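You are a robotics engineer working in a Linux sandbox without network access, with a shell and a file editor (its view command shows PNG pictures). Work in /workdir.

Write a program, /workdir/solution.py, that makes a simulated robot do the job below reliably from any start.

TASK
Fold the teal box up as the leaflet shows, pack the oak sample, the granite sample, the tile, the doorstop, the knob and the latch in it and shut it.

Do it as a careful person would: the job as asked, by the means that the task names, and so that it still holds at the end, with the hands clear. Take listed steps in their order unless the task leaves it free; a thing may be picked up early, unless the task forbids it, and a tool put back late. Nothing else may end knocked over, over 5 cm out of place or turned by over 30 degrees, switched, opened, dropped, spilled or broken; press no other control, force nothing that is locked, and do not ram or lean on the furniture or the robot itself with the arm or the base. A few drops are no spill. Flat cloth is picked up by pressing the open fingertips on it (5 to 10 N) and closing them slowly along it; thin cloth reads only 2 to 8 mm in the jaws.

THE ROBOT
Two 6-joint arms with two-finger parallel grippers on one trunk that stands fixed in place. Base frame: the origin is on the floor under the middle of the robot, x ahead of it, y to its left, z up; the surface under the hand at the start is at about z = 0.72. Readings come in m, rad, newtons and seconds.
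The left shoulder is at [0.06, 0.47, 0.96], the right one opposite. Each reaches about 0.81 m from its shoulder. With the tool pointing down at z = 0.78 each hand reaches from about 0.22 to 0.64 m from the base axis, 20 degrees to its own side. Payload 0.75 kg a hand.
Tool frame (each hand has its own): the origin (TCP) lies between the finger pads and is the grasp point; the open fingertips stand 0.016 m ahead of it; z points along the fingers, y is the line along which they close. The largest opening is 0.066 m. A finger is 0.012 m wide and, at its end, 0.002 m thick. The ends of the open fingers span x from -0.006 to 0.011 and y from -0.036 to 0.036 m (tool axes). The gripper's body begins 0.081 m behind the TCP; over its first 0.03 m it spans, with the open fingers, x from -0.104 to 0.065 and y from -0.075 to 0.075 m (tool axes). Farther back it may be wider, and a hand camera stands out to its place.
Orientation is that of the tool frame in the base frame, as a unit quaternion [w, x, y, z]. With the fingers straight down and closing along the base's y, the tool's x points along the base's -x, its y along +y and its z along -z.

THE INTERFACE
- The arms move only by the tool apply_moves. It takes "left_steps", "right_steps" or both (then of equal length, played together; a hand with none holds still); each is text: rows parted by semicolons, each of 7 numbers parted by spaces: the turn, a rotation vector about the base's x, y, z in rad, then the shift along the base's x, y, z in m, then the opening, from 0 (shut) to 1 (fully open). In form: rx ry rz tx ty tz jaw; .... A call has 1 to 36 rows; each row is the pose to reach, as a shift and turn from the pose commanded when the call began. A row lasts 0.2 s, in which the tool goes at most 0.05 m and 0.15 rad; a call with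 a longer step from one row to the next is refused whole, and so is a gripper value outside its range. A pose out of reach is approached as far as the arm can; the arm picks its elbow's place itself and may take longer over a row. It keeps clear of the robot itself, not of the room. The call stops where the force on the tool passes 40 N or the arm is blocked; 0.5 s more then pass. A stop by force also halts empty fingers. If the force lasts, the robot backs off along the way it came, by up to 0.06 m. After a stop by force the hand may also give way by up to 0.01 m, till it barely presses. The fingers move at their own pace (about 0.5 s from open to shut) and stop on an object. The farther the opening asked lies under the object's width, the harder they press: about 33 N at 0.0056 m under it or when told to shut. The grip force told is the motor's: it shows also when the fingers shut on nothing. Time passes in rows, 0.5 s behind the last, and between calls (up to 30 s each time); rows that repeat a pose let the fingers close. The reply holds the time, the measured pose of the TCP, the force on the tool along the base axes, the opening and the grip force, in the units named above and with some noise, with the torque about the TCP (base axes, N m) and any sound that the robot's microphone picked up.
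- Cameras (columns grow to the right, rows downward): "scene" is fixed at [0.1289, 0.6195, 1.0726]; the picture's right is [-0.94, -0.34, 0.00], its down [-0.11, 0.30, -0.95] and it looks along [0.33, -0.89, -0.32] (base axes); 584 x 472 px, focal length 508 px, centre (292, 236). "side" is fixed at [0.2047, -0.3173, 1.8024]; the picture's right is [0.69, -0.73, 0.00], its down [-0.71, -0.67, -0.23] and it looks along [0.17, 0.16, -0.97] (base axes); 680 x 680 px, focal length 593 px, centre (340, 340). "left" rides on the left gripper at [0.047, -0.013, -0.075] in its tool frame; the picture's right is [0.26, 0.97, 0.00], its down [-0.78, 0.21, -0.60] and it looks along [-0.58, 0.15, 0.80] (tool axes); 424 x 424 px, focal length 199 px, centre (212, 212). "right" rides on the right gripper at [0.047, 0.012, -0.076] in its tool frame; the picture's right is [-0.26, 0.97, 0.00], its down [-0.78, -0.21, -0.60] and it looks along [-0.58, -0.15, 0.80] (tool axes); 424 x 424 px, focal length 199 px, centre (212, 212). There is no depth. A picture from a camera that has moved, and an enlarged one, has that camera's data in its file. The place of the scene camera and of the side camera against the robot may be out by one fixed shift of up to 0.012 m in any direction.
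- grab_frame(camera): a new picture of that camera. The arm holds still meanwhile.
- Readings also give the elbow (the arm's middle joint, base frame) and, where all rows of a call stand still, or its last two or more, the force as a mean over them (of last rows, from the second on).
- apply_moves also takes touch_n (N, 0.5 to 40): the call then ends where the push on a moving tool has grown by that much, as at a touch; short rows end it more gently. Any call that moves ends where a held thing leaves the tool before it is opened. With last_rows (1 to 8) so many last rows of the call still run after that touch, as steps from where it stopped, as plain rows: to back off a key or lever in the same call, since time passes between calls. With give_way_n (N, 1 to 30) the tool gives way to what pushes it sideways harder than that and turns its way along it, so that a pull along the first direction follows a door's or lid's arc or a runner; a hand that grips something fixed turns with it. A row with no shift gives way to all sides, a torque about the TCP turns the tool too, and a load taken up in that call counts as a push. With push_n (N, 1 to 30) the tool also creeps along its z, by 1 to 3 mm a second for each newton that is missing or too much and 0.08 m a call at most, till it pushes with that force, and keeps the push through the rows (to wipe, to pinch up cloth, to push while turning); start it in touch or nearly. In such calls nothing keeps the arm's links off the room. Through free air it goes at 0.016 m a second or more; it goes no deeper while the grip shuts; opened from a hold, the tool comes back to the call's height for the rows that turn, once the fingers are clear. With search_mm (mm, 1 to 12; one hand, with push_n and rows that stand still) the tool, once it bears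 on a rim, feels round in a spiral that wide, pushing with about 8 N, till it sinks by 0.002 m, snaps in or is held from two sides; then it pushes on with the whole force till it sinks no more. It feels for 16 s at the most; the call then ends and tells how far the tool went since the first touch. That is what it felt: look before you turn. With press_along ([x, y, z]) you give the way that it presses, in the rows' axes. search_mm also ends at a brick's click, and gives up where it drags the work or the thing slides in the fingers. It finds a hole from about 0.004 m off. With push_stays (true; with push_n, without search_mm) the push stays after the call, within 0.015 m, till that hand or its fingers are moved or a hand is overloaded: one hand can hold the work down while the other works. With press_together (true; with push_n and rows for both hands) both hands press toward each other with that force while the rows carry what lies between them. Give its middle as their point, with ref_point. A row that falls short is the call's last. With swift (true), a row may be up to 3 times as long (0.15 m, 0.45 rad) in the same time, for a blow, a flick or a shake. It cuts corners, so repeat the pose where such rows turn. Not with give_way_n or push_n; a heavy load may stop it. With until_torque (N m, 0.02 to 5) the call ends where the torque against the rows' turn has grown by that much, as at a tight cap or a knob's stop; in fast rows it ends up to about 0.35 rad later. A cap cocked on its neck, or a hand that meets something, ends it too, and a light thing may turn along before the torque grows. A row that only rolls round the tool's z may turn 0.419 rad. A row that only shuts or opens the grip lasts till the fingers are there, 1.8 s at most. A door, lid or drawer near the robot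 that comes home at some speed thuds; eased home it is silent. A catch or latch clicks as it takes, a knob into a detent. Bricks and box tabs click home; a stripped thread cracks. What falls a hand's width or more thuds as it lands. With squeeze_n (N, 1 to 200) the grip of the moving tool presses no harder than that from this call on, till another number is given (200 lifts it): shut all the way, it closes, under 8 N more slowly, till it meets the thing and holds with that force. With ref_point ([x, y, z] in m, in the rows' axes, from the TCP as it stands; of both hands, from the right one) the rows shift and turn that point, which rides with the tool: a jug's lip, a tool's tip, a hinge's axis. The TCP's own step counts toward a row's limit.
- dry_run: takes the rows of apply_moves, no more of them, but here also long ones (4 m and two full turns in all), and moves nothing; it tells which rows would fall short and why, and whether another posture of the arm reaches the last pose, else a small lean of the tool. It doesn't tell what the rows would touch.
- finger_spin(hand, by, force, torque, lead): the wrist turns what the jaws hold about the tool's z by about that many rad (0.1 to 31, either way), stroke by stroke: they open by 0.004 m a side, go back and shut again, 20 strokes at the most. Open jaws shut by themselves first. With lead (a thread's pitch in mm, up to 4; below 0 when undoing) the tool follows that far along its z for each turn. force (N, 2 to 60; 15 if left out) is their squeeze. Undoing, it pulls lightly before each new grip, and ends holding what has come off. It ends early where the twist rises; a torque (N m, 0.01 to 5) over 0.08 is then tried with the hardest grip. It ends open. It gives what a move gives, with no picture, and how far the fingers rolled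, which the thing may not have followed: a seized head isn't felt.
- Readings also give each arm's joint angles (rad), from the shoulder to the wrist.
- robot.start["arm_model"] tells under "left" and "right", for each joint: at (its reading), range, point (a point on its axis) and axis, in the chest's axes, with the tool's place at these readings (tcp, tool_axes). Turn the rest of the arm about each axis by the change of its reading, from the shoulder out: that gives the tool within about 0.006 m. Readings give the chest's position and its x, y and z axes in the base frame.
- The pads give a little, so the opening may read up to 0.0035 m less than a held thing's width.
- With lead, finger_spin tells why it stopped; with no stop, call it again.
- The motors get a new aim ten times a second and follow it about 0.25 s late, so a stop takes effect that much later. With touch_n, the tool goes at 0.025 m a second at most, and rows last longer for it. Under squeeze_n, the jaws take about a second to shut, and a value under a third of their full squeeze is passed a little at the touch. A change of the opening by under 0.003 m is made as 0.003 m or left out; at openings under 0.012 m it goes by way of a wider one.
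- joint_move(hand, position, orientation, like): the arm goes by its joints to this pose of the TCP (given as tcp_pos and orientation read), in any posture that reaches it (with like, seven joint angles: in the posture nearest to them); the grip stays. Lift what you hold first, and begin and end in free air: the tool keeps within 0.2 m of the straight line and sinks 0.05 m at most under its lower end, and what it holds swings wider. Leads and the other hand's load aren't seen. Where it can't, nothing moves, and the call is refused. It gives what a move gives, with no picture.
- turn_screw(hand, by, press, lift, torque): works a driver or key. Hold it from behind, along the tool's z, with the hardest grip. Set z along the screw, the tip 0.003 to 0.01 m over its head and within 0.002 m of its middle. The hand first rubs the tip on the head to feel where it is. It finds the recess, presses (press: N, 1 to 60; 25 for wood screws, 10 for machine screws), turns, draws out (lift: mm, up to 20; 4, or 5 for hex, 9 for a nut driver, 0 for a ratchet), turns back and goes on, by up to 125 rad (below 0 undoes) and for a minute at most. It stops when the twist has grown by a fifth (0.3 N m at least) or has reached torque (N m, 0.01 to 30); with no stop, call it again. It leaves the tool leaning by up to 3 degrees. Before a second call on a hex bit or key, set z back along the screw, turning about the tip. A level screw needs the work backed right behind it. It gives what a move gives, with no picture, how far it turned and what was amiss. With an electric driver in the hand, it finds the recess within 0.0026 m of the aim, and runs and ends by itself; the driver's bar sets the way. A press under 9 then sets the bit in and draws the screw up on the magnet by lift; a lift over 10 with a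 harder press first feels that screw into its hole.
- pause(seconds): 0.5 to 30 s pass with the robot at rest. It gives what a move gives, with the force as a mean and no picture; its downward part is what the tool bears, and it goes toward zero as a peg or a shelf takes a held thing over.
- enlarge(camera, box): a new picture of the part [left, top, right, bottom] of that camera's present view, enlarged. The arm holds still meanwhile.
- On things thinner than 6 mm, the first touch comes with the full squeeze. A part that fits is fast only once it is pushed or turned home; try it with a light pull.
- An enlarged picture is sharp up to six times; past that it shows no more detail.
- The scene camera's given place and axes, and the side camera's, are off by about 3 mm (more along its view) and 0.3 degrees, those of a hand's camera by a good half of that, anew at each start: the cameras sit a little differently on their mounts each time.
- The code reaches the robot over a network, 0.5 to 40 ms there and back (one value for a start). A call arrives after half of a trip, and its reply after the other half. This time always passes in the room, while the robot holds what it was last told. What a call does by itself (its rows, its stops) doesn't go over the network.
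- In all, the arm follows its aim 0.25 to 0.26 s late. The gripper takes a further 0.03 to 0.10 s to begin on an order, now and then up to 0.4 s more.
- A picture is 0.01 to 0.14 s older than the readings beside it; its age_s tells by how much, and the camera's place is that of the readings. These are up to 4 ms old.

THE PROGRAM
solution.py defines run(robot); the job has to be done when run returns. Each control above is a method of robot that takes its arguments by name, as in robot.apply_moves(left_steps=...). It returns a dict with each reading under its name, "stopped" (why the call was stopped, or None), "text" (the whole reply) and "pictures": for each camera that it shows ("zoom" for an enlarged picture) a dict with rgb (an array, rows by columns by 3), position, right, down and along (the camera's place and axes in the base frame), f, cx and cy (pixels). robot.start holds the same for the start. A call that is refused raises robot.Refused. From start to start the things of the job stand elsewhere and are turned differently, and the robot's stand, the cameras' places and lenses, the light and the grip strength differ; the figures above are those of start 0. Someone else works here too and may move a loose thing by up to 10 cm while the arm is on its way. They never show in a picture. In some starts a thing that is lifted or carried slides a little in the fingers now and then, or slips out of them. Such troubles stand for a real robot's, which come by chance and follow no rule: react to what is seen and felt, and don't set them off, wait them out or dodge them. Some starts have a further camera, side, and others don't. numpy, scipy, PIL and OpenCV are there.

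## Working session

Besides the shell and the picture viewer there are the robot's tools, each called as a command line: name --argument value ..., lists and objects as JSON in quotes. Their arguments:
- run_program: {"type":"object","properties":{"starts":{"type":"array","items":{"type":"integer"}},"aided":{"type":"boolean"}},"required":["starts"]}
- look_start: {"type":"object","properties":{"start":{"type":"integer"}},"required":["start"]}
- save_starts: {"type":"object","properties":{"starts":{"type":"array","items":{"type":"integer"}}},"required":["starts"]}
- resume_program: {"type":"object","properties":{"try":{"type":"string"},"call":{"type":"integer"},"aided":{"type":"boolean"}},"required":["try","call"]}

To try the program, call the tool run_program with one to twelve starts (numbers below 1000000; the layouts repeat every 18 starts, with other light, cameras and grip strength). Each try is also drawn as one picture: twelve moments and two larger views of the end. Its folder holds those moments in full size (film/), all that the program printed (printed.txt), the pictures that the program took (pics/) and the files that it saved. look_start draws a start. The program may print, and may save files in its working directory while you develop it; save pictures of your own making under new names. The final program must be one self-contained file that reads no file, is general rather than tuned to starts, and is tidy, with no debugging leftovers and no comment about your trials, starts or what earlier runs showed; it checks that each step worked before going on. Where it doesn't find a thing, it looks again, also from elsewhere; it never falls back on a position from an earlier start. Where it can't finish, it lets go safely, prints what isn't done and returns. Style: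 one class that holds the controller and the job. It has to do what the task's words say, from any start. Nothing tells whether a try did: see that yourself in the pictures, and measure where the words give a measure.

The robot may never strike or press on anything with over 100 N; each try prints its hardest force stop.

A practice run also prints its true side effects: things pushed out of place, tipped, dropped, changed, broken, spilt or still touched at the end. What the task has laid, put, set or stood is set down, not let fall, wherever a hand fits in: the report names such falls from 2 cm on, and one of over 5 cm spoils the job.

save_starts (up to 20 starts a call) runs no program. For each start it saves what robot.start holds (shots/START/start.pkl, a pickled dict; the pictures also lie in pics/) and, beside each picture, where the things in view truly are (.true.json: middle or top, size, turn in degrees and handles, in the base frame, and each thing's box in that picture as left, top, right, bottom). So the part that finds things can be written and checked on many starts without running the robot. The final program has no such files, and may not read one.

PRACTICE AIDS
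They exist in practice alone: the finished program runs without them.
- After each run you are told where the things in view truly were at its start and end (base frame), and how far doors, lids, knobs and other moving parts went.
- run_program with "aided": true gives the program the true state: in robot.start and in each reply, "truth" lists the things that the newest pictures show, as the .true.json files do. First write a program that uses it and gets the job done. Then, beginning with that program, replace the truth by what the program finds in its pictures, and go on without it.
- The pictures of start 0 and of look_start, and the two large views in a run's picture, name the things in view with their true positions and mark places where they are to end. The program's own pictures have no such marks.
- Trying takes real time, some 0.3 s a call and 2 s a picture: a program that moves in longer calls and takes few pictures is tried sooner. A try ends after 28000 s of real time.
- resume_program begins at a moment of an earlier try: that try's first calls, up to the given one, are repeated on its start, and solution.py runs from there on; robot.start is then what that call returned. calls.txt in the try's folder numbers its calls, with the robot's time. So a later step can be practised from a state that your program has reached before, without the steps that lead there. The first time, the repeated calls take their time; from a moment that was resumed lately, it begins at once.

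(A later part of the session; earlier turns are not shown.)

```bash
cd /workdir/dev; cat c.py
```

```text
class Slip(Exception):
    """A step went otherwise than it should; it can be tried again."""


class Stuck(Exception):
    """The job cannot go on."""


class BoxPacker:
    """Folds the mailer box, packs it and shuts it, going by what the cameras on the hands see."""

    # ------------------------------------------------------------ driving the arms
    def __init__(self, robot):
        self.robot = robot
        self.arms = {hand: SimpleNamespace(errors=np.zeros(12), offset=np.zeros(6), way=np.zeros(6), trim=np.zeros((2, 6)),
                                           push=np.zeros(3), roll=ROLLS[0], jaw=OPEN) for hand in HANDS}
        self.place = vec(0, 0, 0)
        self.bends = dict.fromkeys(PANELS, 0.0)
        self.leaflet = on_table((NEAREST_LEAFLET, 0, 0)) @ np.diag((1, 9, 1, 1))
        self.table = None
        self.things = {}
        self.packed = {}
        self.clicks = 0
        self.counted = False
        self.read(robot.start)
        for hand in HANDS:
            self.lose_track(hand)

    @property
    def box(self):
        return on_table(self.place)

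    @property
    def locked(self):
        return self.clicks >= 2 and self.bends['front'] > 75

    def height(self, **bends):
        return max(rim_points({**self.bends, **bends})[:, 2].max(), 25)

    def read(self, reply):
        self.clicks += sum(line.count('click') for line in reply.get('text', '').splitlines() if line.startswith('heard'))
        for hand, arm in self.arms.items():
            if hand + '_tcp_pos' in reply:
                arm.q = np.delete(reply[hand + '_joint angles'], 2) * JOINT_SIGN[hand]
                arm.width = reply[hand + '_width'] * 1000
        return reply

    def hand(self, hand):
        """Where a hand is, in the base frame."""
        return forward(hand, self.arms[hand].q + self.arms[hand].offset)

    def aim(self, hand):
        return forward(hand, self.arms[hand].want + self.arms[hand].offset)

    def lose_track(self, hand):
        """After a stop, an arm's command is only known to lie near its reading."""
        arm = self.arms[hand]
        arm.command, arm.want = forward(hand, arm.q) @ inverse(TIPS), arm.q
        arm.push, arm.lost = np.zeros(3), True

    def reset(self, hand, q):
        """Go by the joints to a posture, so that the command is known again."""
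        arm, tcp = self.arms[hand], forward(hand, q) @ inverse(TIPS)
        before = arm.q
        reply = self.read(self.robot.joint_move(
            hand=hand, position=list(tcp[:3, 3] / 1000), like=list(np.insert(q * JOINT_SIGN[hand], 2, 0)),
            orientation=list(np.roll(Rotation.from_matrix(tcp[:3, :3]).as_quat(), 1))))
        self.lose_track(hand)
        if reply['stopped']:
            raise Slip(reply['stopped'])
        arm.command, arm.way, arm.lost = tcp, np.sign(arm.q - before), False

    def lead(self, hand, q):
        """How far the command has to lead the joints, against their friction and the wanted push."""
        arm, frames, rates = self.arms[hand], chain(hand, q), joint_rates(hand, q)
        points, tips, along = frames[:6, :3, 3], frames[6, :3, 3], frames[6, :3, 2]
        weight = 1.2 * points[2] + 0.9 * (tips - 215 * along) + 1.1 * (tips - 125 * along) - 3.2 * points[1]
        load = -np.cross(rates[1, 3:], weight)[2] / 1040
        rising = vec(2.2, -4.5 * load, 1, 3.5, 3, 3) / 1000 + arm.trim[0]
        falling = vec(-2.2, -29.5 * load, -13, -2.5, -5, -4) / 1000 + arm.trim[1]
        return (rising * (1 + arm.way) + falling * (1 - arm.way)) / 2 + rates[:, :3] @ arm.push / JOINT_STIFFNESS

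    def command(self, hand, q):
        arm = self.arms[hand]
        arm.way = np.clip(arm.way + (q - arm.want) / 0.0007, -1, 1)
        arm.want = q
        return forward(hand, q + self.lead(hand, q)) @ inverse(TIPS)

    def send(self, hand, commands, **options):
        """Play commanded frames of the TCP; tells whether one of them was out of reach."""
        arm, rows, short = self.arms[hand], [], False
        last = arm.command
        for command in commands:
            distance, angle = gap(last, command)
            count = int(max(distance / 48, angle / 8.2)) + 1
            rows += [blend(last, command, (i + 1) / count) for i in range(count)]
            last = command
        for i in range(0, len(rows), 36):
            text = '; '.join(' '.join('%.5f' % value for value in (
                *turn_between(arm.command, row), *(row - arm.command)[:3, 3] / 1000, arm.jaw / OPEN))
                for row in rows[i:i + 36])
            reply = self.read(self.robot.apply_moves(**{hand + '_steps': text}, **options))
            arm.command = rows[i:i + 36][-1]
            short |= 'out of reach' in reply['text']
            if reply['stopped']:
                for either in HANDS:
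                    self.lose_track(either)
                raise Slip(reply['stopped'])
        arm.lost |= short
        return short

    def move(self, hand, path, step=30.0, twist=6.0, push=None, settle=False, frame=None):
        """Take a hand through frames given in the box's frame; `push` is the force to end with."""
        arm = self.arms[hand]
        last, goals = self.aim(hand), []
        for goal in (self.box if frame is None else frame) @ np.reshape(path, (-1, 4, 4)) @ arm.roll:
            distance, angle = gap(last, goal)
            count = int(max(distance / step, angle / twist)) + 1
            goals += [blend(last, goal, (i + 1) / count) for i in range(count)]
            last = goal
        pushes = [arm.push] * len(goals)
        if push is not None:
            push = self.box[:3, :3] @ (vec(0, 0, -push) if np.isscalar(push) else vec(*push))
            goals += goals[-1:] * (3 - len(goals))
            pushes = np.linspace(arm.push, push, len(goals) + 1)[1:]
        commands = []
        for goal, arm.push in zip(goals, pushes):
            q = follow(hand, goal, arm.want + arm.offset) - arm.offset
            for between in np.linspace(arm.want, q, int(np.abs(q - arm.want).max() / 0.18) + 2)[1:]:
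                commands.append(self.command(hand, between))
        if self.send(hand, commands) and gap(self.hand(hand), self.aim(hand))[0] > 10:
            self.lose_track(hand)
            raise Slip('a pose was out of reach')
        if settle:
            self.settle(hand)

    def settle(self, hand):
        """Work off what is left between a free hand and its aim."""
        arm = self.arms[hand]
        for _ in range(2):
            distance, angle = gap(self.hand(hand), self.aim(hand))
            if distance < 1.2 and angle < 0.8:
                return
            if distance > 9:
                raise Slip('the %s hand met something on its way' % hand)
            error = arm.want - arm.q
            large = np.abs(error) > vec(1, 0.8, 1, 2.5, 2, 4) / 1000
            gain = np.where(error * arm.way > 0, 0.9, 0.5)
            arm.trim[(arm.way < 0) * 1, np.arange(6)] += np.clip(error, -0.008, 0.008) * large * gain
            arm.trim = np.clip(arm.trim, -0.012, 0.012)
            arm.way = np.where(large, np.sign(error), arm.way)
            self.send(hand, [self.command(hand, arm.want)])

    def jaws(self, hand, width, squeeze=200):
        arm = self.arms[hand]
        arm.jaw = min(width, OPEN)
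        self.send(hand, [arm.command], squeeze_n=squeeze)
        return arm.width

    def grip(self, hand, least, most, squeeze=200):
        """Shut the jaws on something that should be this thick."""
        if not least < self.jaws(hand, 0, squeeze) < most:
            raise Slip('the %s hand holds %.1f mm' % (hand, self.arms[hand].width))

    def wait(self, seconds):
        self.read(self.robot.pause(seconds=seconds))

    def glide(self, hand, postures):
        if len(postures):
            self.send(hand, [self.command(hand, q - self.arms[hand].offset) for q in postures])

    def rise(self, hand, height):
        arm = self.arms[hand]
        arm.push = np.zeros(3)
        self.glide(hand, lift(hand, arm.want + arm.offset, height)[1:])

    def travel(self, hand, goal):
        """By the joints to a posture in the air, in an arc that is high enough to pass the box and the leaflet."""
        arm = self.arms[hand]
        if arm.lost:
            self.lose_track(hand)
            with contextlib.suppress(self.robot.Refused):
                self.reset(hand, arm.q - vec(0, 0.03, 0, 0, 0, 0))
        start = arm.want + arm.offset
        shares = np.linspace(0, 1, int(np.abs(goal - start).max() / 0.13) + 2)
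        for arc in (0, 0.08, 0.16, 0.28, 0.4):
            path = start + np.outer(shares, goal - start)
            path[:, 1] -= arc * np.minimum(2 * np.sin(np.pi * shares), 1)
            points = apply(np.array([forward(hand, q) for q in path]), np.r_[HAND_HULL, [(0, 0, 10)]])
            margins = np.minimum(points[..., 2] - TABLE - self.height(), self.clearance(points)).min(1)
            if np.all(margins > np.minimum(np.interp(shares, (0, 1), margins[[0, -1]]) - 4, 25)):
                break
        self.glide(hand, path[1:])
        if arm.lost or np.abs(arm.q - arm.want).max() > 0.4:
            self.reset(hand, arm.want)

    def choose_posture(self, hand, path, rolls):
        """The roll of the hand and the posture to begin a path in: roomy all along, and near the present one."""
        paths = np.array([path @ roll for roll in rolls])
        rooms, firsts = self.rooms(hand, paths), backward(hand, paths[:, 0])
        if rooms.max() < -8:
            raise Slip('there is no room for the %s hand' % hand)
        scores = np.minimum(rooms, 18) - np.abs(firsts - self.arms[hand].q).sum(-1)
        wrist, roll = np.unravel_index(scores.argmax(), scores.shape)
        return rolls[roll], firsts[wrist, roll]

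    def approach(self, hand, path, width, frame=None, rolls=ROLLS):
        """Bring a hand from above to the first frame of a path."""
        arm, height = self.arms[hand], self.height() + 45
        roll, posture = self.choose_posture(hand, (self.box if frame is None else frame) @ np.array(path), rolls)
        self.rise(hand, height)
        arm.roll, arm.jaw = roll, min(width, OPEN)
        descent = lift(hand, posture, height)[::-1]
        self.travel(hand, descent[0])
        self.glide(hand, descent[1:])

    def park(self, hand):
        spot = shift(300, 420 if hand == 'left' else -420, 1020)
        if gap(self.hand(hand), spot)[0] > 20:
            self.approach(hand, [spot @ DOWN], OPEN, BASE)

    def let_go(self):
        """Loosen both hands from whatever they touch and draw them back."""
        for hand, arm in self.arms.items():
            for _ in range(3):
                try:
                    if self.hand(hand)[2, 3] < TABLE + 260:
                        if arm.jaw < arm.width - 2:
                            self.jaws(hand, arm.width + 16)
                        away = shift(z=10) @ self.aim(hand) @ shift(z=-45)
                        if self.room(hand, away[None], ROLLS[:1]) > -5:
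                            self.move(hand, away @ arm.roll, push=0, frame=BASE)
                        self.rise(hand, self.height() + 60)
                    break
                except Slip:
                    continue

    # ------------------------------------------------------------ finding room
    def clearance(self, points):
        """Distance of points from the leaflet, which leans back from its foot."""
        ahead, aside, height = np.moveaxis(apply(inverse(self.leaflet), points), -1, 0)
        return np.maximum(0.8 * (0.73 * height - ahead), np.maximum(np.abs(aside) - 215, height - 270))

    def within_table(self, points):
        cells = np.clip((points[..., :2] - TABLE_CORNER) / TABLE_STEP, 0, vec(*self.table.shape[::-1]) - 1).astype(int)
        return self.table[cells[..., 1], cells[..., 0]]

    def rooms(self, hand, paths):
        """Least margin of paths (..., n, 4, 4) to the joints' limits, the robot's plate, the leaflet and the table.

        The first axis tells which way the wrist is bent. Where it is nearly straight, the rolls have little margin."""
        q = np.unwrap(backward(hand, paths), axis=-2) - self.arms[hand].offset
        joints = np.minimum(q - JOINT_LOW, JOINT_HIGH - q) * vec(100, 250, 100, 150, 100, 150)
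        joints[..., 3::2] *= np.minimum(np.abs(q[..., 4:5]), 0.7)
        swing = np.abs(np.diff(q[..., 3], prepend=q[..., :1, 3])).max(-1)
        x, _, z = np.moveaxis(apply(paths, OPEN_HULL), -1, 0)
        points = apply(paths, HAND_HULL)
        around = np.minimum(np.maximum(x - PLATE_FRONT, z - PLATE_TOP).min((-1, -2)) + 8,
                            np.minimum(self.clearance(points), points[..., 2] - TABLE + 5).min((-1, -2)))
        return np.minimum(np.minimum(joints.min((-1, -2)), 25 * (2 - swing)), around)

    def room(self, hand, paths, rolls=ROLLS):
        return np.max([self.rooms(hand, paths @ roll) for roll in rolls], (0, 1))

    def in_tray(self, place):
        return np.abs(apply(inverse(self.box), vec(*place[:2], TABLE))[:2]).max() < 96

    def box_room(self, places, support=()):
        """Least margin of the box at these places to what is around it; the panels named need the table under them."""
        frames = on_table(places)
        points = apply(frames, rim_points(self.bends))
        room = np.minimum(self.clearance(points), np.where(points[..., 2] > TABLE + 30, points[..., 0] - PLATE_FRONT, 99))
        for name, place in self.things.items():
            if not self.in_tray(place):
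                beside = np.hypot(points[..., 0] - place[0], points[..., 1] - place[1]) - KINDS[name].radius
                room = np.minimum(room, np.maximum(beside, points[..., 2] - TABLE - 25))
        corners = np.concatenate([PANELS[name].outline for name in ('floor', *support)])
        return np.minimum(room.min(-1), self.within_table(apply(frames, np.insert(corners, 2, 0, 1))).min(-1) + 15)

    def room_for(self, places, needs, support=()):
        """Least margin at each place of the box, for these (hand, path) needs."""
        room = self.box_room(places, support)
        for hand, path in needs:
            good = room > -15
            room[good] = np.minimum(room[good], self.room(hand, on_table(places[good])[:, None] @ np.array(path)))
        return room

    def handles(self):
        """Grips on the side walls to slide the box by: the wall, the hand's angle, and the place along the wall."""
        if self.bends['back'] > 45:
            return {}
        sides = [side for side in SIDES if self.bends[side] > 60] or [side for side in SIDES if self.bends[side] > RAISED]
        return {(side, angle, along): facing(PANELS[side].hinge, angle, 24, along)
                for side in sides for angle in [max(65, self.bends[side])] for along in (0, -45, 45)}

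    def routes(self, place):
        """Ways for the box to a place: straight, or with one part of the change made first or last."""
        for first in ((0.5, 0.5, 0.5), (1, 0, 0), (0, 1, 0), (1, 1, 0), (0, 0, 1), (1, 0, 1), (0, 1, 1)):
            corners = (self.place, self.place + (place - self.place) * first, place)
            yield np.concatenate([np.linspace(a, b, int(np.abs((b - a) * (1, 1, 3)).max() / 20) + 2)
                                  for a, b in zip(corners, corners[1:])])

    def plan_slide(self, needs, support, handles):
        """The route and the handle that give these needs the most room; none if the box stands well enough."""
        here = self.room_for(self.place[None], needs, support)[0]
        if here > 9 or not handles:
            return None
        places = grid_of(range(270, 561, 10), range(-680, 61, 20), range(-56, 57, 8))
        scores = np.concatenate([self.room_for(part, needs, support) for part in np.array_split(places, 8)])
        scores = np.minimum(scores, 28) - np.linalg.norm((places - self.place) * (1, 1, 3), axis=1) / 80
        best, plan = here + 3, None
        for i in np.argsort(-scores)[:60]:
            for route in self.routes(places[i]):
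                if scores[i] <= best:
                    return plan
                passing = self.box_room(route)
                score = scores[i] + 3 * min(passing.min() - min(passing[0], 6) + 1, 0)
                for key, handle in handles.items() if score > best else ():
                    path = on_table(route) @ handle
                    path = np.r_[path[:1] @ shift(z=-50), path, path[-1:] @ shift(z=-50)]
                    carried = min(score, 3 * self.room('right', path))
                    if carried > best:
                        best, plan = carried, SimpleNamespace(route=route, key=key, handle=handle,
                                                              path=inverse(self.box) @ path[1:-1])
        return plan

    def roomiest(self, options):
        """The first of these lists of needs that the box can be given enough room for, or else the best."""
        rooms = []
        for needs in options:
            plan = self.plan_slide(needs, (), self.handles())
            rooms.append(self.room_for(plan.route[-1:] if plan else self.place[None], needs)[0])
            if rooms[-1] > 9:
                break
        return options[np.argmax(rooms)]

    def slide(self, plan):
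        """Slide the box along a route, by the handle that the right hand holds."""
        route = plan.route + np.linspace(self.place - plan.route[0], 0, len(plan.route))
        self.move('right', on_table(route) @ shift(z=1) @ plan.handle, step=21, twist=7, frame=BASE)
        self.place = route[-1]
        self.move('right', plan.handle)

    def make_room(self, needs, support=()):
        """Slide the box to where the hands can do what comes next."""
        for _ in range(2):
            plan = self.plan_slide(needs, support, self.handles())
            if plan is None:
                return
            side, angle, along = plan.key
            self.watch('left')
            self.take_flap(side, angle, 49, 24, plan.path, along)
            self.slide(plan)
            self.jaws('right', 22)
            self.move('right', plan.handle @ shift(z=-50))
            self.survey({side: max(self.bends[side], 32)})
            if self.room_for(self.place[None], needs, support)[0] > 3:
                return
```

```bash
cd /workdir/dev; cat l.py; cat j.py
```

```text
    # ------------------------------------------------------------ looking
    def state(self):
        return np.r_[self.place, [self.bends[name] for name in NAMES], self.arms['left'].errors, self.arms['right'].errors]

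    def adopt(self, state):
        self.place, self.bends = state[PLACE], dict(zip(NAMES, state[BENDS]))
        if self.bends['front'] > 75:  # the front wall stays upright only when it is rolled in
            self.bends.update(rim=LOCKED['rim'], inner=LOCKED['inner'])

    def view(self, hand, part=None):
        """A picture by a hand's camera, or an enlarged one of a part of its view."""
        reply = self.robot.grab_frame(camera=hand) if part is None else self.robot.enlarge(camera=hand, box=part)
        view = make_view(self.read(reply)['pictures'][hand if part is None else 'zoom'], hand, self.arms[hand].q)
        set_camera(view, self.arms[hand].errors)
        return view

    def close_up(self, hand):
        """An enlarged picture of the part of a hand's view that holds the box."""
        arm = self.arms[hand]
        lens = SimpleNamespace(hand=hand, q=arm.q, **arm.lens)
        set_camera(lens, arm.errors)
        pixels = project(lens, apply(self.box, rim_points(self.bends)))
        size = min(arm.fingers.shape)
        half = np.clip(np.ptp(pixels, axis=0).max() / 2 + 25, 40, size / 2)
        middle = np.clip((pixels.min(0) + pixels.max(0)) / 2, half, size - half)
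        return self.view(hand, [int(value) for value in (*middle - half, *middle + half)])

    def point_at(self, hand, tips, target, across, rolls=ROLLS):
        """Hold an open hand at `tips`, pointing at a target; its picture's width lies along the heading `across`."""
        along = (target - tips) / np.linalg.norm(target - tips)
        side = np.cross(turn('z', across)[:3, 0], along)
        side /= np.linalg.norm(side)
        frame = shift(*tips)
        frame[:3, :3] = np.c_[side, np.cross(along, side), along]
        if self.room(hand, frame[None], rolls) < 3:
            return False
        distance, angle = gap(self.hand(hand), frame @ self.arms[hand].roll)
        if distance > 30 or angle > 6 or self.arms[hand].width < OPEN - 2:
            self.approach(hand, [frame], OPEN, BASE, rolls)
        return True

    def watch(self, hand, aside=0.0):
        """Hold a hand well away on its own side, looking at the box."""
        target = vec(*apply(self.box, vec(0, -40, 0))[:2], TABLE + 20)
        y = max(self.place[1] + 430, 180) if hand == 'left' else min(self.place[1] - 430, -400)
        for x in (340 + aside, 380, 420):
            if self.point_at(hand, vec(x, y, TABLE + 310), target, 0):
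                return
        self.park(hand)

    def overlook(self, hand, target, aside=0.0):
        """Hold a hand high over a point of the table, or as near there as it gets."""
        out = target[:2] + (aside - 30, 0) - SHOULDER[hand][:2]
        for reach in (460, 420, 380, 340):
            tips = SHOULDER[hand][:2] + out * min(1, reach / np.linalg.norm(out))
            if self.point_at(hand, vec(max(tips[0], 270), tips[1], TABLE + 330), vec(*target[:2], TABLE), self.place[2] + 90):
                return

    def survey(self, expected=None):
        """Look at the box with both hands, from elsewhere too if need be; the bends named may have changed so."""
        loose, earlier, guess = expected or {}, self.state(), self.state()
        guess[BENDS] = [loose.get(name, self.bends[name]) for name in NAMES]
        for aside in (0, 90, -60):
            for hand in HANDS:
                self.rise(hand, max(self.height(), self.height(**loose)) + 45)
            self.watch('left', aside)
            self.overlook('right', apply(self.box, vec(0, -50, 0)), aside)
            views = [self.view('right'), self.view('left') if aside else self.close_up('left')]
            found = max((match(views, start, loose, (42, 42, 12)) for start in (guess, earlier)),
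                        key=lambda result: result.merit)
            for start, names, ranges in ((guess, loose, (150, 150, 42)), (None, NAMES[1:], (24, 24, 6))):
                if found.agreement < 0.93:
                    start = np.r_[found.state[:BENDS.stop], guess[BENDS.stop:]] if start is None else start
                    found = max(found, match(views, start, names, ranges), key=lambda result: result.merit)
            if found.agreement > 0.85:
                return self.adopt(found.state)
        raise Stuck('the box is not to be made out')

    def glance(self, hand, *names, held=0.0):
        """From just over the work, take the box's place as this hand sees it, round a thing of radius `held`."""
        view, guess, tips = self.view(hand), self.state(), self.hand(hand)[:3, 3]
        size = 1.3 * held * view.f / np.linalg.norm(tips - view.camera[:3, 3])
        cv2.circle(view.shows, project(view, tips).astype(int), int(size), 0, -1)
        bends = [4.0 if name in names else 0.7 * (name != 'floor') for name in NAMES]
        state = fit([view], guess, guess, spreads((1.5, 1.5, 0.4), bends, np.zeros(12)), (8, 5, 3, 2, 2))[0]
        share, count = agreement([view], state_frames(state))
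        if share < 0.6 and count > 15:
            raise Slip('the box is not where it was')
        self.adopt(state)

    def spot(self, hand, name):
        """Find a thing again in one hand's view; its turn is given nearest to the one known."""
        known, view = self.things[name], prepare(self.view(hand), self.arms[hand].fingers)
        found = find_things([view], [name], known[:2] - 62, known[:2] + 62)
        if name not in found:
            raise Slip('the %s is not where it was' % name)
        place = found[name][0]
        if KINDS[name] is BLOCK:
            place[2] = known[2] + (place[2] - known[2] + 90) % 180 - 90
        else:
            place[2] = known[2] + (not KINDS[name].round) * ((place[2] - known[2] + 180) % 360 - 180)
        self.things[name] = place
        return place

    def calibrate(self, hand):
        """Learn an arm's errors from pictures of the flat blank, taken in many postures."""
        arm, views = self.arms[hand], []
        side = 1 if hand == 'left' else -1
        outline = apply(self.box, rim_points(self.bends))
        for i, (x, y, height, lean_x, lean_y) in enumerate(CALIBRATION_SPOTS):
            tips = vec(x, side * y, TABLE + height)
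            ahead = tips + height * vec(lean_x, -side * lean_y, -1)
            target = outline[np.linalg.norm(outline - ahead, axis=1).argmin()].copy()
            target[2] = min(target[2], tips[2] - 0.7 * np.linalg.norm((target - tips)[:2]))
            if self.point_at(hand, tips, target, 90 * (i % 2), ROLLS[i // 2 % 2:][:1]) \
                    or self.point_at(hand, tips, target, 90 * (i % 2)):
                views.append(self.view(hand))
        grey = usual_grey(views)
        arm.lens, arm.fingers = dict(mount=views[0].mount, f=views[0].f, centre=views[0].centre), finger_mask(grey)
        return [prepare(view, arm.fingers) for view in views], mount_shift(views[0], grey)

    def get_ready(self):
        """Find the blank, learn the arms' errors on it, and find the leaflet, the table and the things."""
        self.park('left')
        self.find_blank()
        prior = np.r_[self.place, np.zeros(len(self.state()) - 3)]
        spread, views = spreads((50, 50, 20), 0, UNKNOWN_ARM), []
        for hand in ('right', 'left'):
            more, (mount, misfit) = self.calibrate(hand)
            self.park(hand)
            if misfit < 0.7 and np.abs(mount).max() < 12:
                prior[ERRORS[hand]][6:9], spread[ERRORS[hand]][6:9] = mount, 0.6
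            views += more
            state, offsets = fit(views, self.state(), prior, spread, (40, 30, 20, 12, 8, 5, 3, 2, 2))
            self.place = state[PLACE]
            for name, arm in self.arms.items():
                arm.errors = state[ERRORS[name]]
                arm.offset = arm.errors[:6]
            if agreement(more, state_frames(state))[0] < 0.85:
                raise Stuck('the %s hand does not make out the blank' % hand)
        self.leaflet = on_table(find_leaflet([view for view in views if view.hand == 'right'])[0])
        self.table = table_map(views + self.look_for_things(views))

    def find_blank(self):
        for y in (-250, -50, -450):
            self.point_at('right', vec(340, min(y, -150), TABLE + 340), vec(400, y, TABLE), 90)
            view = self.view('right')
            self.place = search_place([view], self.bends, vec(400, y + 50, 0), (200, 300, 80), (25, 25, 8))
            state = fit([view], self.state(), self.state(), spreads((100, 100, 30), 0, UNKNOWN_ARM), (25, 15, 8, 5, 3))[0]
            share, count = agreement([view], state_frames(state))
            if share > 0.85 and count > 80:
                self.place, self.arms['right'].errors = state[PLACE], state[ERRORS['right']]
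                return
        raise Stuck('the blank is not to be seen')

    def look_for_things(self, earlier=()):
        """Look the table over, and again from elsewhere, till every thing that is not packed has been found."""
        views, wanted = [], [name for name in KINDS if name not in self.packed]
        for spots in SEARCH_SPOTS:
            for hand, x, y in spots:
                self.park(HANDS[hand == 'left'])
                self.overlook(hand, vec(x, y))
                views.append(prepare(self.view(hand), self.arms[hand].fingers))
            found = find_things([*earlier, *views], LOOKS, vec(150, -450), vec(800, 520))
            self.things = {name: found[name][0] for name in wanted if name in found}
            if len(self.things) == len(wanted):
                return views
        raise Stuck('not to be seen: ' + ', '.join(name for name in wanted if name not in self.things))

    # ------------------------------------------------------------ folding
    def take_hold(self, path, opening, *names, hand='right'):
        """Come to the first frame of a path, look, and go on to the second; `path` gives the frames afresh."""
        self.approach(hand, path(), opening)
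        self.glance(hand, *names)
        self.move(hand, path()[:2], step=15, settle=True)
        return path()

    def hold_down(self, hand, path):
        self.approach(hand, path, 0)
        self.move(hand, shift(z=8) @ path[-1], settle=True)
        self.move(hand, path[-1], push=15)

    @staticmethod
    def ear_pinch(ear, angle, width, height=0.0):
        """The inner fingertip stands just behind an ear's hinge, the outer one beyond the ear's end."""
        inward = -5 * np.sign(PANELS[ear].hinge[0, 1] * PANELS[ear].hinge[0, 3])
        return facing(PANELS[ear].hinge @ shift(-3.2, inward, CARD / 2 + height), angle, 0, off=width / 2)

    def pinch_path(self, ear):
        return [self.ear_pinch(ear, 87.6, 63, 45)] + [self.ear_pinch(ear, angle, 60) for angle in sweep(88, 138)]

    def handiest_ear(self, ears):
        def room(ear):
            corners = apply(self.box, np.insert(PANELS[ear].outline, 2, 0, 1))
            return min(self.room('right', self.box @ self.pinch_path(ear)), self.within_table(corners).min() + 10, 30)
        return max(ears, key=room)

    def tip_ear(self, ear):
        """Tip a flat ear up by its end edge, so that it can be taken hold of."""
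        arm = self.arms['right']
        self.make_room([('right', self.pinch_path(ear))], (ear,))
        self.approach('right', self.pinch_path(ear), OPEN)
        for level in (87.0, 85.5, 88.0, 84.0):
            self.glance('right')
            self.move('right', self.ear_pinch(ear, level, 64, 5), settle=True)
            self.move('right', self.ear_pinch(ear, level, 64), push=8)
            if self.jaws('right', 0, squeeze=7) > 52:
                self.move('right', self.ear_pinch(ear, 93, arm.width), twist=0.5, push=16)
            for angle in (102, 120, 138):
                if arm.width > 45:
                    self.move('right', self.ear_pinch(ear, angle, arm.width), twist=2.4)
            if arm.width > 45:
                break
            self.move('right', shift(z=10) @ self.aim('right') @ arm.roll, push=0, frame=BASE)
            self.jaws('right', OPEN)
            self.move('right', self.pinch_path(ear)[0])
        else:
            raise Slip('the ear slid out from between the fingers')
        width = arm.width
        self.jaws('right', OPEN)
        self.move('right', self.ear_pinch(ear, 110, (width + OPEN) / 2))
        self.move('right', self.ear_pinch(ear, 110, OPEN, 45), push=0)

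    @staticmethod
    def ear_edges(ear, angle, height=0.0, outward=0.0):
        """The fingers lie against the long edges of a tipped ear, whose side wall stands at `angle`."""
        hinge = PANELS[PANELS[ear].parent].hinge
        along = 126 * np.sign(hinge[1, 1] * PANELS[ear].hinge[1, 3])
        return facing(hinge @ turn('y', -angle) @ shift(25.4 + outward, along, 4.5 + height), 90, 0)

    def wall_path(self, side, first=65):
        hinge = PANELS[side].hinge
        return [facing(hinge, first, 74, off=22)] + [facing(hinge, angle, 24) for angle in sweep(first, 140)]

    def raise_side(self, ear):
        """Hold a tipped ear by its edges, take the blank to where there is room, and turn the side wall up a little."""
        side, lifting = PANELS[ear].parent, [self.ear_edges(ear, angle) for angle in sweep(0, 56)]
        plan = self.plan_slide([('right', lifting), ('right', self.wall_path(side))], (), {ear: lifting[0]})
        onward = [*plan.path, *plan.path[-1] @ inverse(lifting[0]) @ lifting] if plan else lifting
        self.take_hold(lambda: [self.ear_edges(ear, 0, 45), lifting[0], *onward], 60)
        self.grip('right', 36, 48, squeeze=25)
        if plan:
            self.slide(plan)
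        self.move('right', lifting)
        self.wait(5)
        self.move('right', [self.ear_edges(ear, angle) for angle in sweep(46, 28)])
        self.jaws('right', 49)
        self.arms['right'].jaw = 58
        self.move('right', [self.ear_edges(ear, 28, 10, 3), self.ear_edges(ear, 28, 60, 3)], step=12)

    def take_flap(self, name, angle, length, radius, path, along=0.0):
        """Shut the jaws on a flap's faces, `radius` from its hinge; the hand may point more steeply than the flap lies."""
        hinge, slant = PANELS[name].hinge, np.radians(angle - self.bends[name])
        out = (radius - 3 * np.sin(slant)) * np.cos(slant)
        outer, inner = length * np.sin(slant) + CARD / 2, out * np.tan(slant) - CARD / 2
        off = (outer + inner) / 2
        self.take_hold(lambda: [facing(hinge, angle, reach, along, off) for reach in (length + 25, out)] + list(path),
                       max(outer - inner + 10, 26), name)
        self.grip('right', 1.5, 26)
        self.move('right', facing(hinge, angle, radius, along), step=6)
        if self.arms['right'].width < 1.2:
            raise Slip('the %s has slid out of the fingers' % name)

    def stand_side(self, side):
        """Bend a side wall far past upright and hold it there, so that it springs back to about upright."""
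        hinge, first = PANELS[side].hinge, max(65, self.bends[side])
        self.make_room([('right', self.wall_path(side, first))])
        self.take_flap(side, first, 49, 26, self.wall_path(side, first)[1:])
        self.move('right', [facing(hinge, angle, 26) for angle in sweep(first, 140)])
        self.wait(20)
        self.move('right', [facing(hinge, angle, 26) for angle in sweep(140, 82)])
        self.jaws('right', 22)
        self.move('right', facing(hinge, 82, 74))

    def ear_grip(self, ear, angle, out=42.0, depth=14.0):
        """The hand comes down along the hinge of an upright ear and has it between the fingers."""
        hinge = crease(ear, self.bends)
        up = np.sign(hinge[2, 1])
        return hinge @ turn('y', -angle) @ shift(out, up * (21.7 - depth), 0) @ turn('x', 90 * up)

    def ear_path(self, ear):
        rest = self.bends[ear]
        return [self.ear_grip(ear, rest, depth=-35)] + [self.ear_grip(ear, angle) for angle in sweep(rest, 158)]

    def turn_ears(self, *ears):
        """Turn the ears of one side wall in, while the left hand holds the front flap down."""
        tips = shift(-55 if ears[0][-1] == '+' else 55, 183, CARD) @ turn('x', -35) @ DOWN @ turn('z', 90)
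        hold = [shift(z=40) @ tips, tips]
        self.make_room([('left', hold)] + [('right', self.ear_path(ear)) for ear in ears], ('front', 'inner'))
        self.hold_down('left', hold)
        for ear in ears:
            path = self.take_hold(lambda: self.ear_path(ear), 24, ear, PANELS[ear].parent)
            self.grip('right', 1.5, 9)
            self.move('right', path[2:], twist=8)
            self.wait(15)
            self.move('right', [self.ear_grip(ear, angle) for angle in sweep(158, 90)], twist=8)
            self.jaws('right', 16)
            self.move('right', self.ear_grip(ear, 90, depth=-30))
            self.bends[ear] = 89.0
        self.move('left', hold[0], push=0)

    @staticmethod
    def tipping(wall, grip, top):
        """A path that comes to a grip on the tray and tips the tray over a wall's hinge."""
        hinge = PANELS[wall].hinge
        return [grip @ shift(z=-55)] + [hinge @ turn('y', angle) @ inverse(hinge) @ grip for angle in sweep(0, top)]

    def tip_tray(self, path, newtons, seconds, opening):
        """The table bends the flat wall that the tray is tipped over, which then stands off it."""
        self.move('right', path[2:], push=newtons)
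        self.wait(seconds)
        self.move('right', path[:0:-1], push=0)
        self.jaws('right', opening)
        self.move('right', path[0])

    def start_front(self):
        def path():
            return self.tipping('front', self.ear_grip('front ear-', self.bends['front ear-'], 32, 28), 50)
        self.make_room([('right', path())], ('front',))
        frames = self.take_hold(path, 22, 'front ear-', 'side-')
        self.grip('right', 1.5, 9)
        self.tip_tray(frames, 10, 10, 16)

    def raise_front(self):
        """Take the whole front flap deep between the fingers and bring the front wall upright."""
        hinge = PANELS['front'].hinge
        path = [facing(hinge, angle, 43) for angle in sweep(45, 90)]
        self.make_room([('right', [facing(hinge, 45, 120, off=24)] + path)])
        self.take_flap('front', 45, 94, 43, path)
        self.move('right', path)
        self.wait(15)
        self.move('right', [facing(hinge, angle, 43) for angle in sweep(90, 50)])
        self.jaws('right', 30)
        self.move('right', facing(hinge, 50, 125))

    @staticmethod
    def rim_grip(front, rim, out=1.3):
        """The fingertips lie on the narrow rim, and the fingers keep the inner wall in line with it."""
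        return facing(crease('rim', {'front': front}), rim, out)

    def curl_path(self):
        front, rim = self.bends['front'], self.bends['rim']
        return [self.rim_grip(front, rim, 85), self.rim_grip(front - 1, rim)] \
            + [self.rim_grip(front - 6, angle) for angle in sweep(rim, 146 - front)]

    def curl_rim(self):
        """Bend the crease at the front wall's top, while the wall is kept low."""
        self.make_room([('right', self.curl_path())])
        path = self.take_hold(self.curl_path, 26, 'front')
        front = self.bends['front']
        self.grip('right', 1.5, 9)
        self.move('right', path[2:], push=5)
        self.wait(10)
        self.move('right', [self.rim_grip(front - 3, angle) for angle in sweep(141 - front, 50)], push=0)
        self.jaws('right', 24)
        self.move('right', self.rim_grip(front - 3, 50, 85))

    @staticmethod
    def roll_path(aside):
        return [facing(shift(0, y, z) @ turn('y', -aside) @ turn('z', 90), 90 - lean, 0, off=-width / 2)
                for y, z, lean, width, _ in ROLLING]

    def roll_in(self):
        """The right hand holds the floor down; the left one stands the front wall up and rolls its top over the ears."""
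        tips = shift(0, -15, CARD) @ turn('x', 28) @ DOWN
        hold = [shift(z=60) @ tips, tips]
        needs = self.roomiest([[('left', self.roll_path(aside)), ('right', hold)] for aside in (0, 15, 30)])
        path = needs[0][1]
        self.make_room(needs)
        self.hold_down('right', hold)
        self.approach('left', path, 50)
        self.glance('left', 'front', 'rim')
        for frame, (*_, width, push) in zip(path[1:], ROLLING[1:]):
            self.arms['left'].jaw = width
            if not self.rub('left', frame, push):
                self.move('right', tips, push=15)
        self.rub('left', shift(0, 1, -9) @ path[-1], 18)
        self.jaws('left', 0)
        self.jaws('left', 30)
        self.move('left', shift(z=70) @ path[-1], push=0)
        self.move('right', hold[0], push=0)

    def rub(self, hand, frame, push):
        """Move with the card between the fingers; the robot stops short of the end if the card gives way."""
        try:
            self.move(hand, frame, step=10, twist=4, push=push)
        except Slip as trouble:
            if 'left the tool' not in str(trouble):
                raise
            return False
        return True

    @staticmethod
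    def front_grip(height=26.0):
        return facing(shift(0, 98.1, CARD / 2) @ turn('z', 90), 90, height)

    def lock_front(self):
        """Press the front wall's tabs down into their slots, and squeeze its layers together till they click."""
        press = [self.front_grip(height) @ turn('z', 90) for height in (75, 51)]
        pinch = [self.front_grip(80), self.front_grip()]
        hand = max(HANDS, key=lambda hand: self.room_for(self.place[None], [(hand, press), (hand, pinch)])[0])
        self.make_room([(hand, press), (hand, pinch)])
        self.park(HANDS[hand == 'left'])
        self.approach(hand, press, OPEN)
        self.glance(hand, 'front')
        self.move(hand, shift(z=8) @ press[1], settle=True)
        self.move(hand, press[1], push=20)
        self.move(hand, press[0], push=0)
        self.take_hold(lambda: pinch, 46, hand=hand)
        self.jaws(hand, 0)
        self.jaws(hand, 30)
        self.move(hand, pinch[0])

    def start_back(self):
        path = self.tipping('back', self.front_grip(), 75)
        self.make_room([('right', path)], ('back',))
        self.take_hold(lambda: path, 30)
        self.grip('right', 5, 11)
        self.tip_tray(path, 5, 5, 30)
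```

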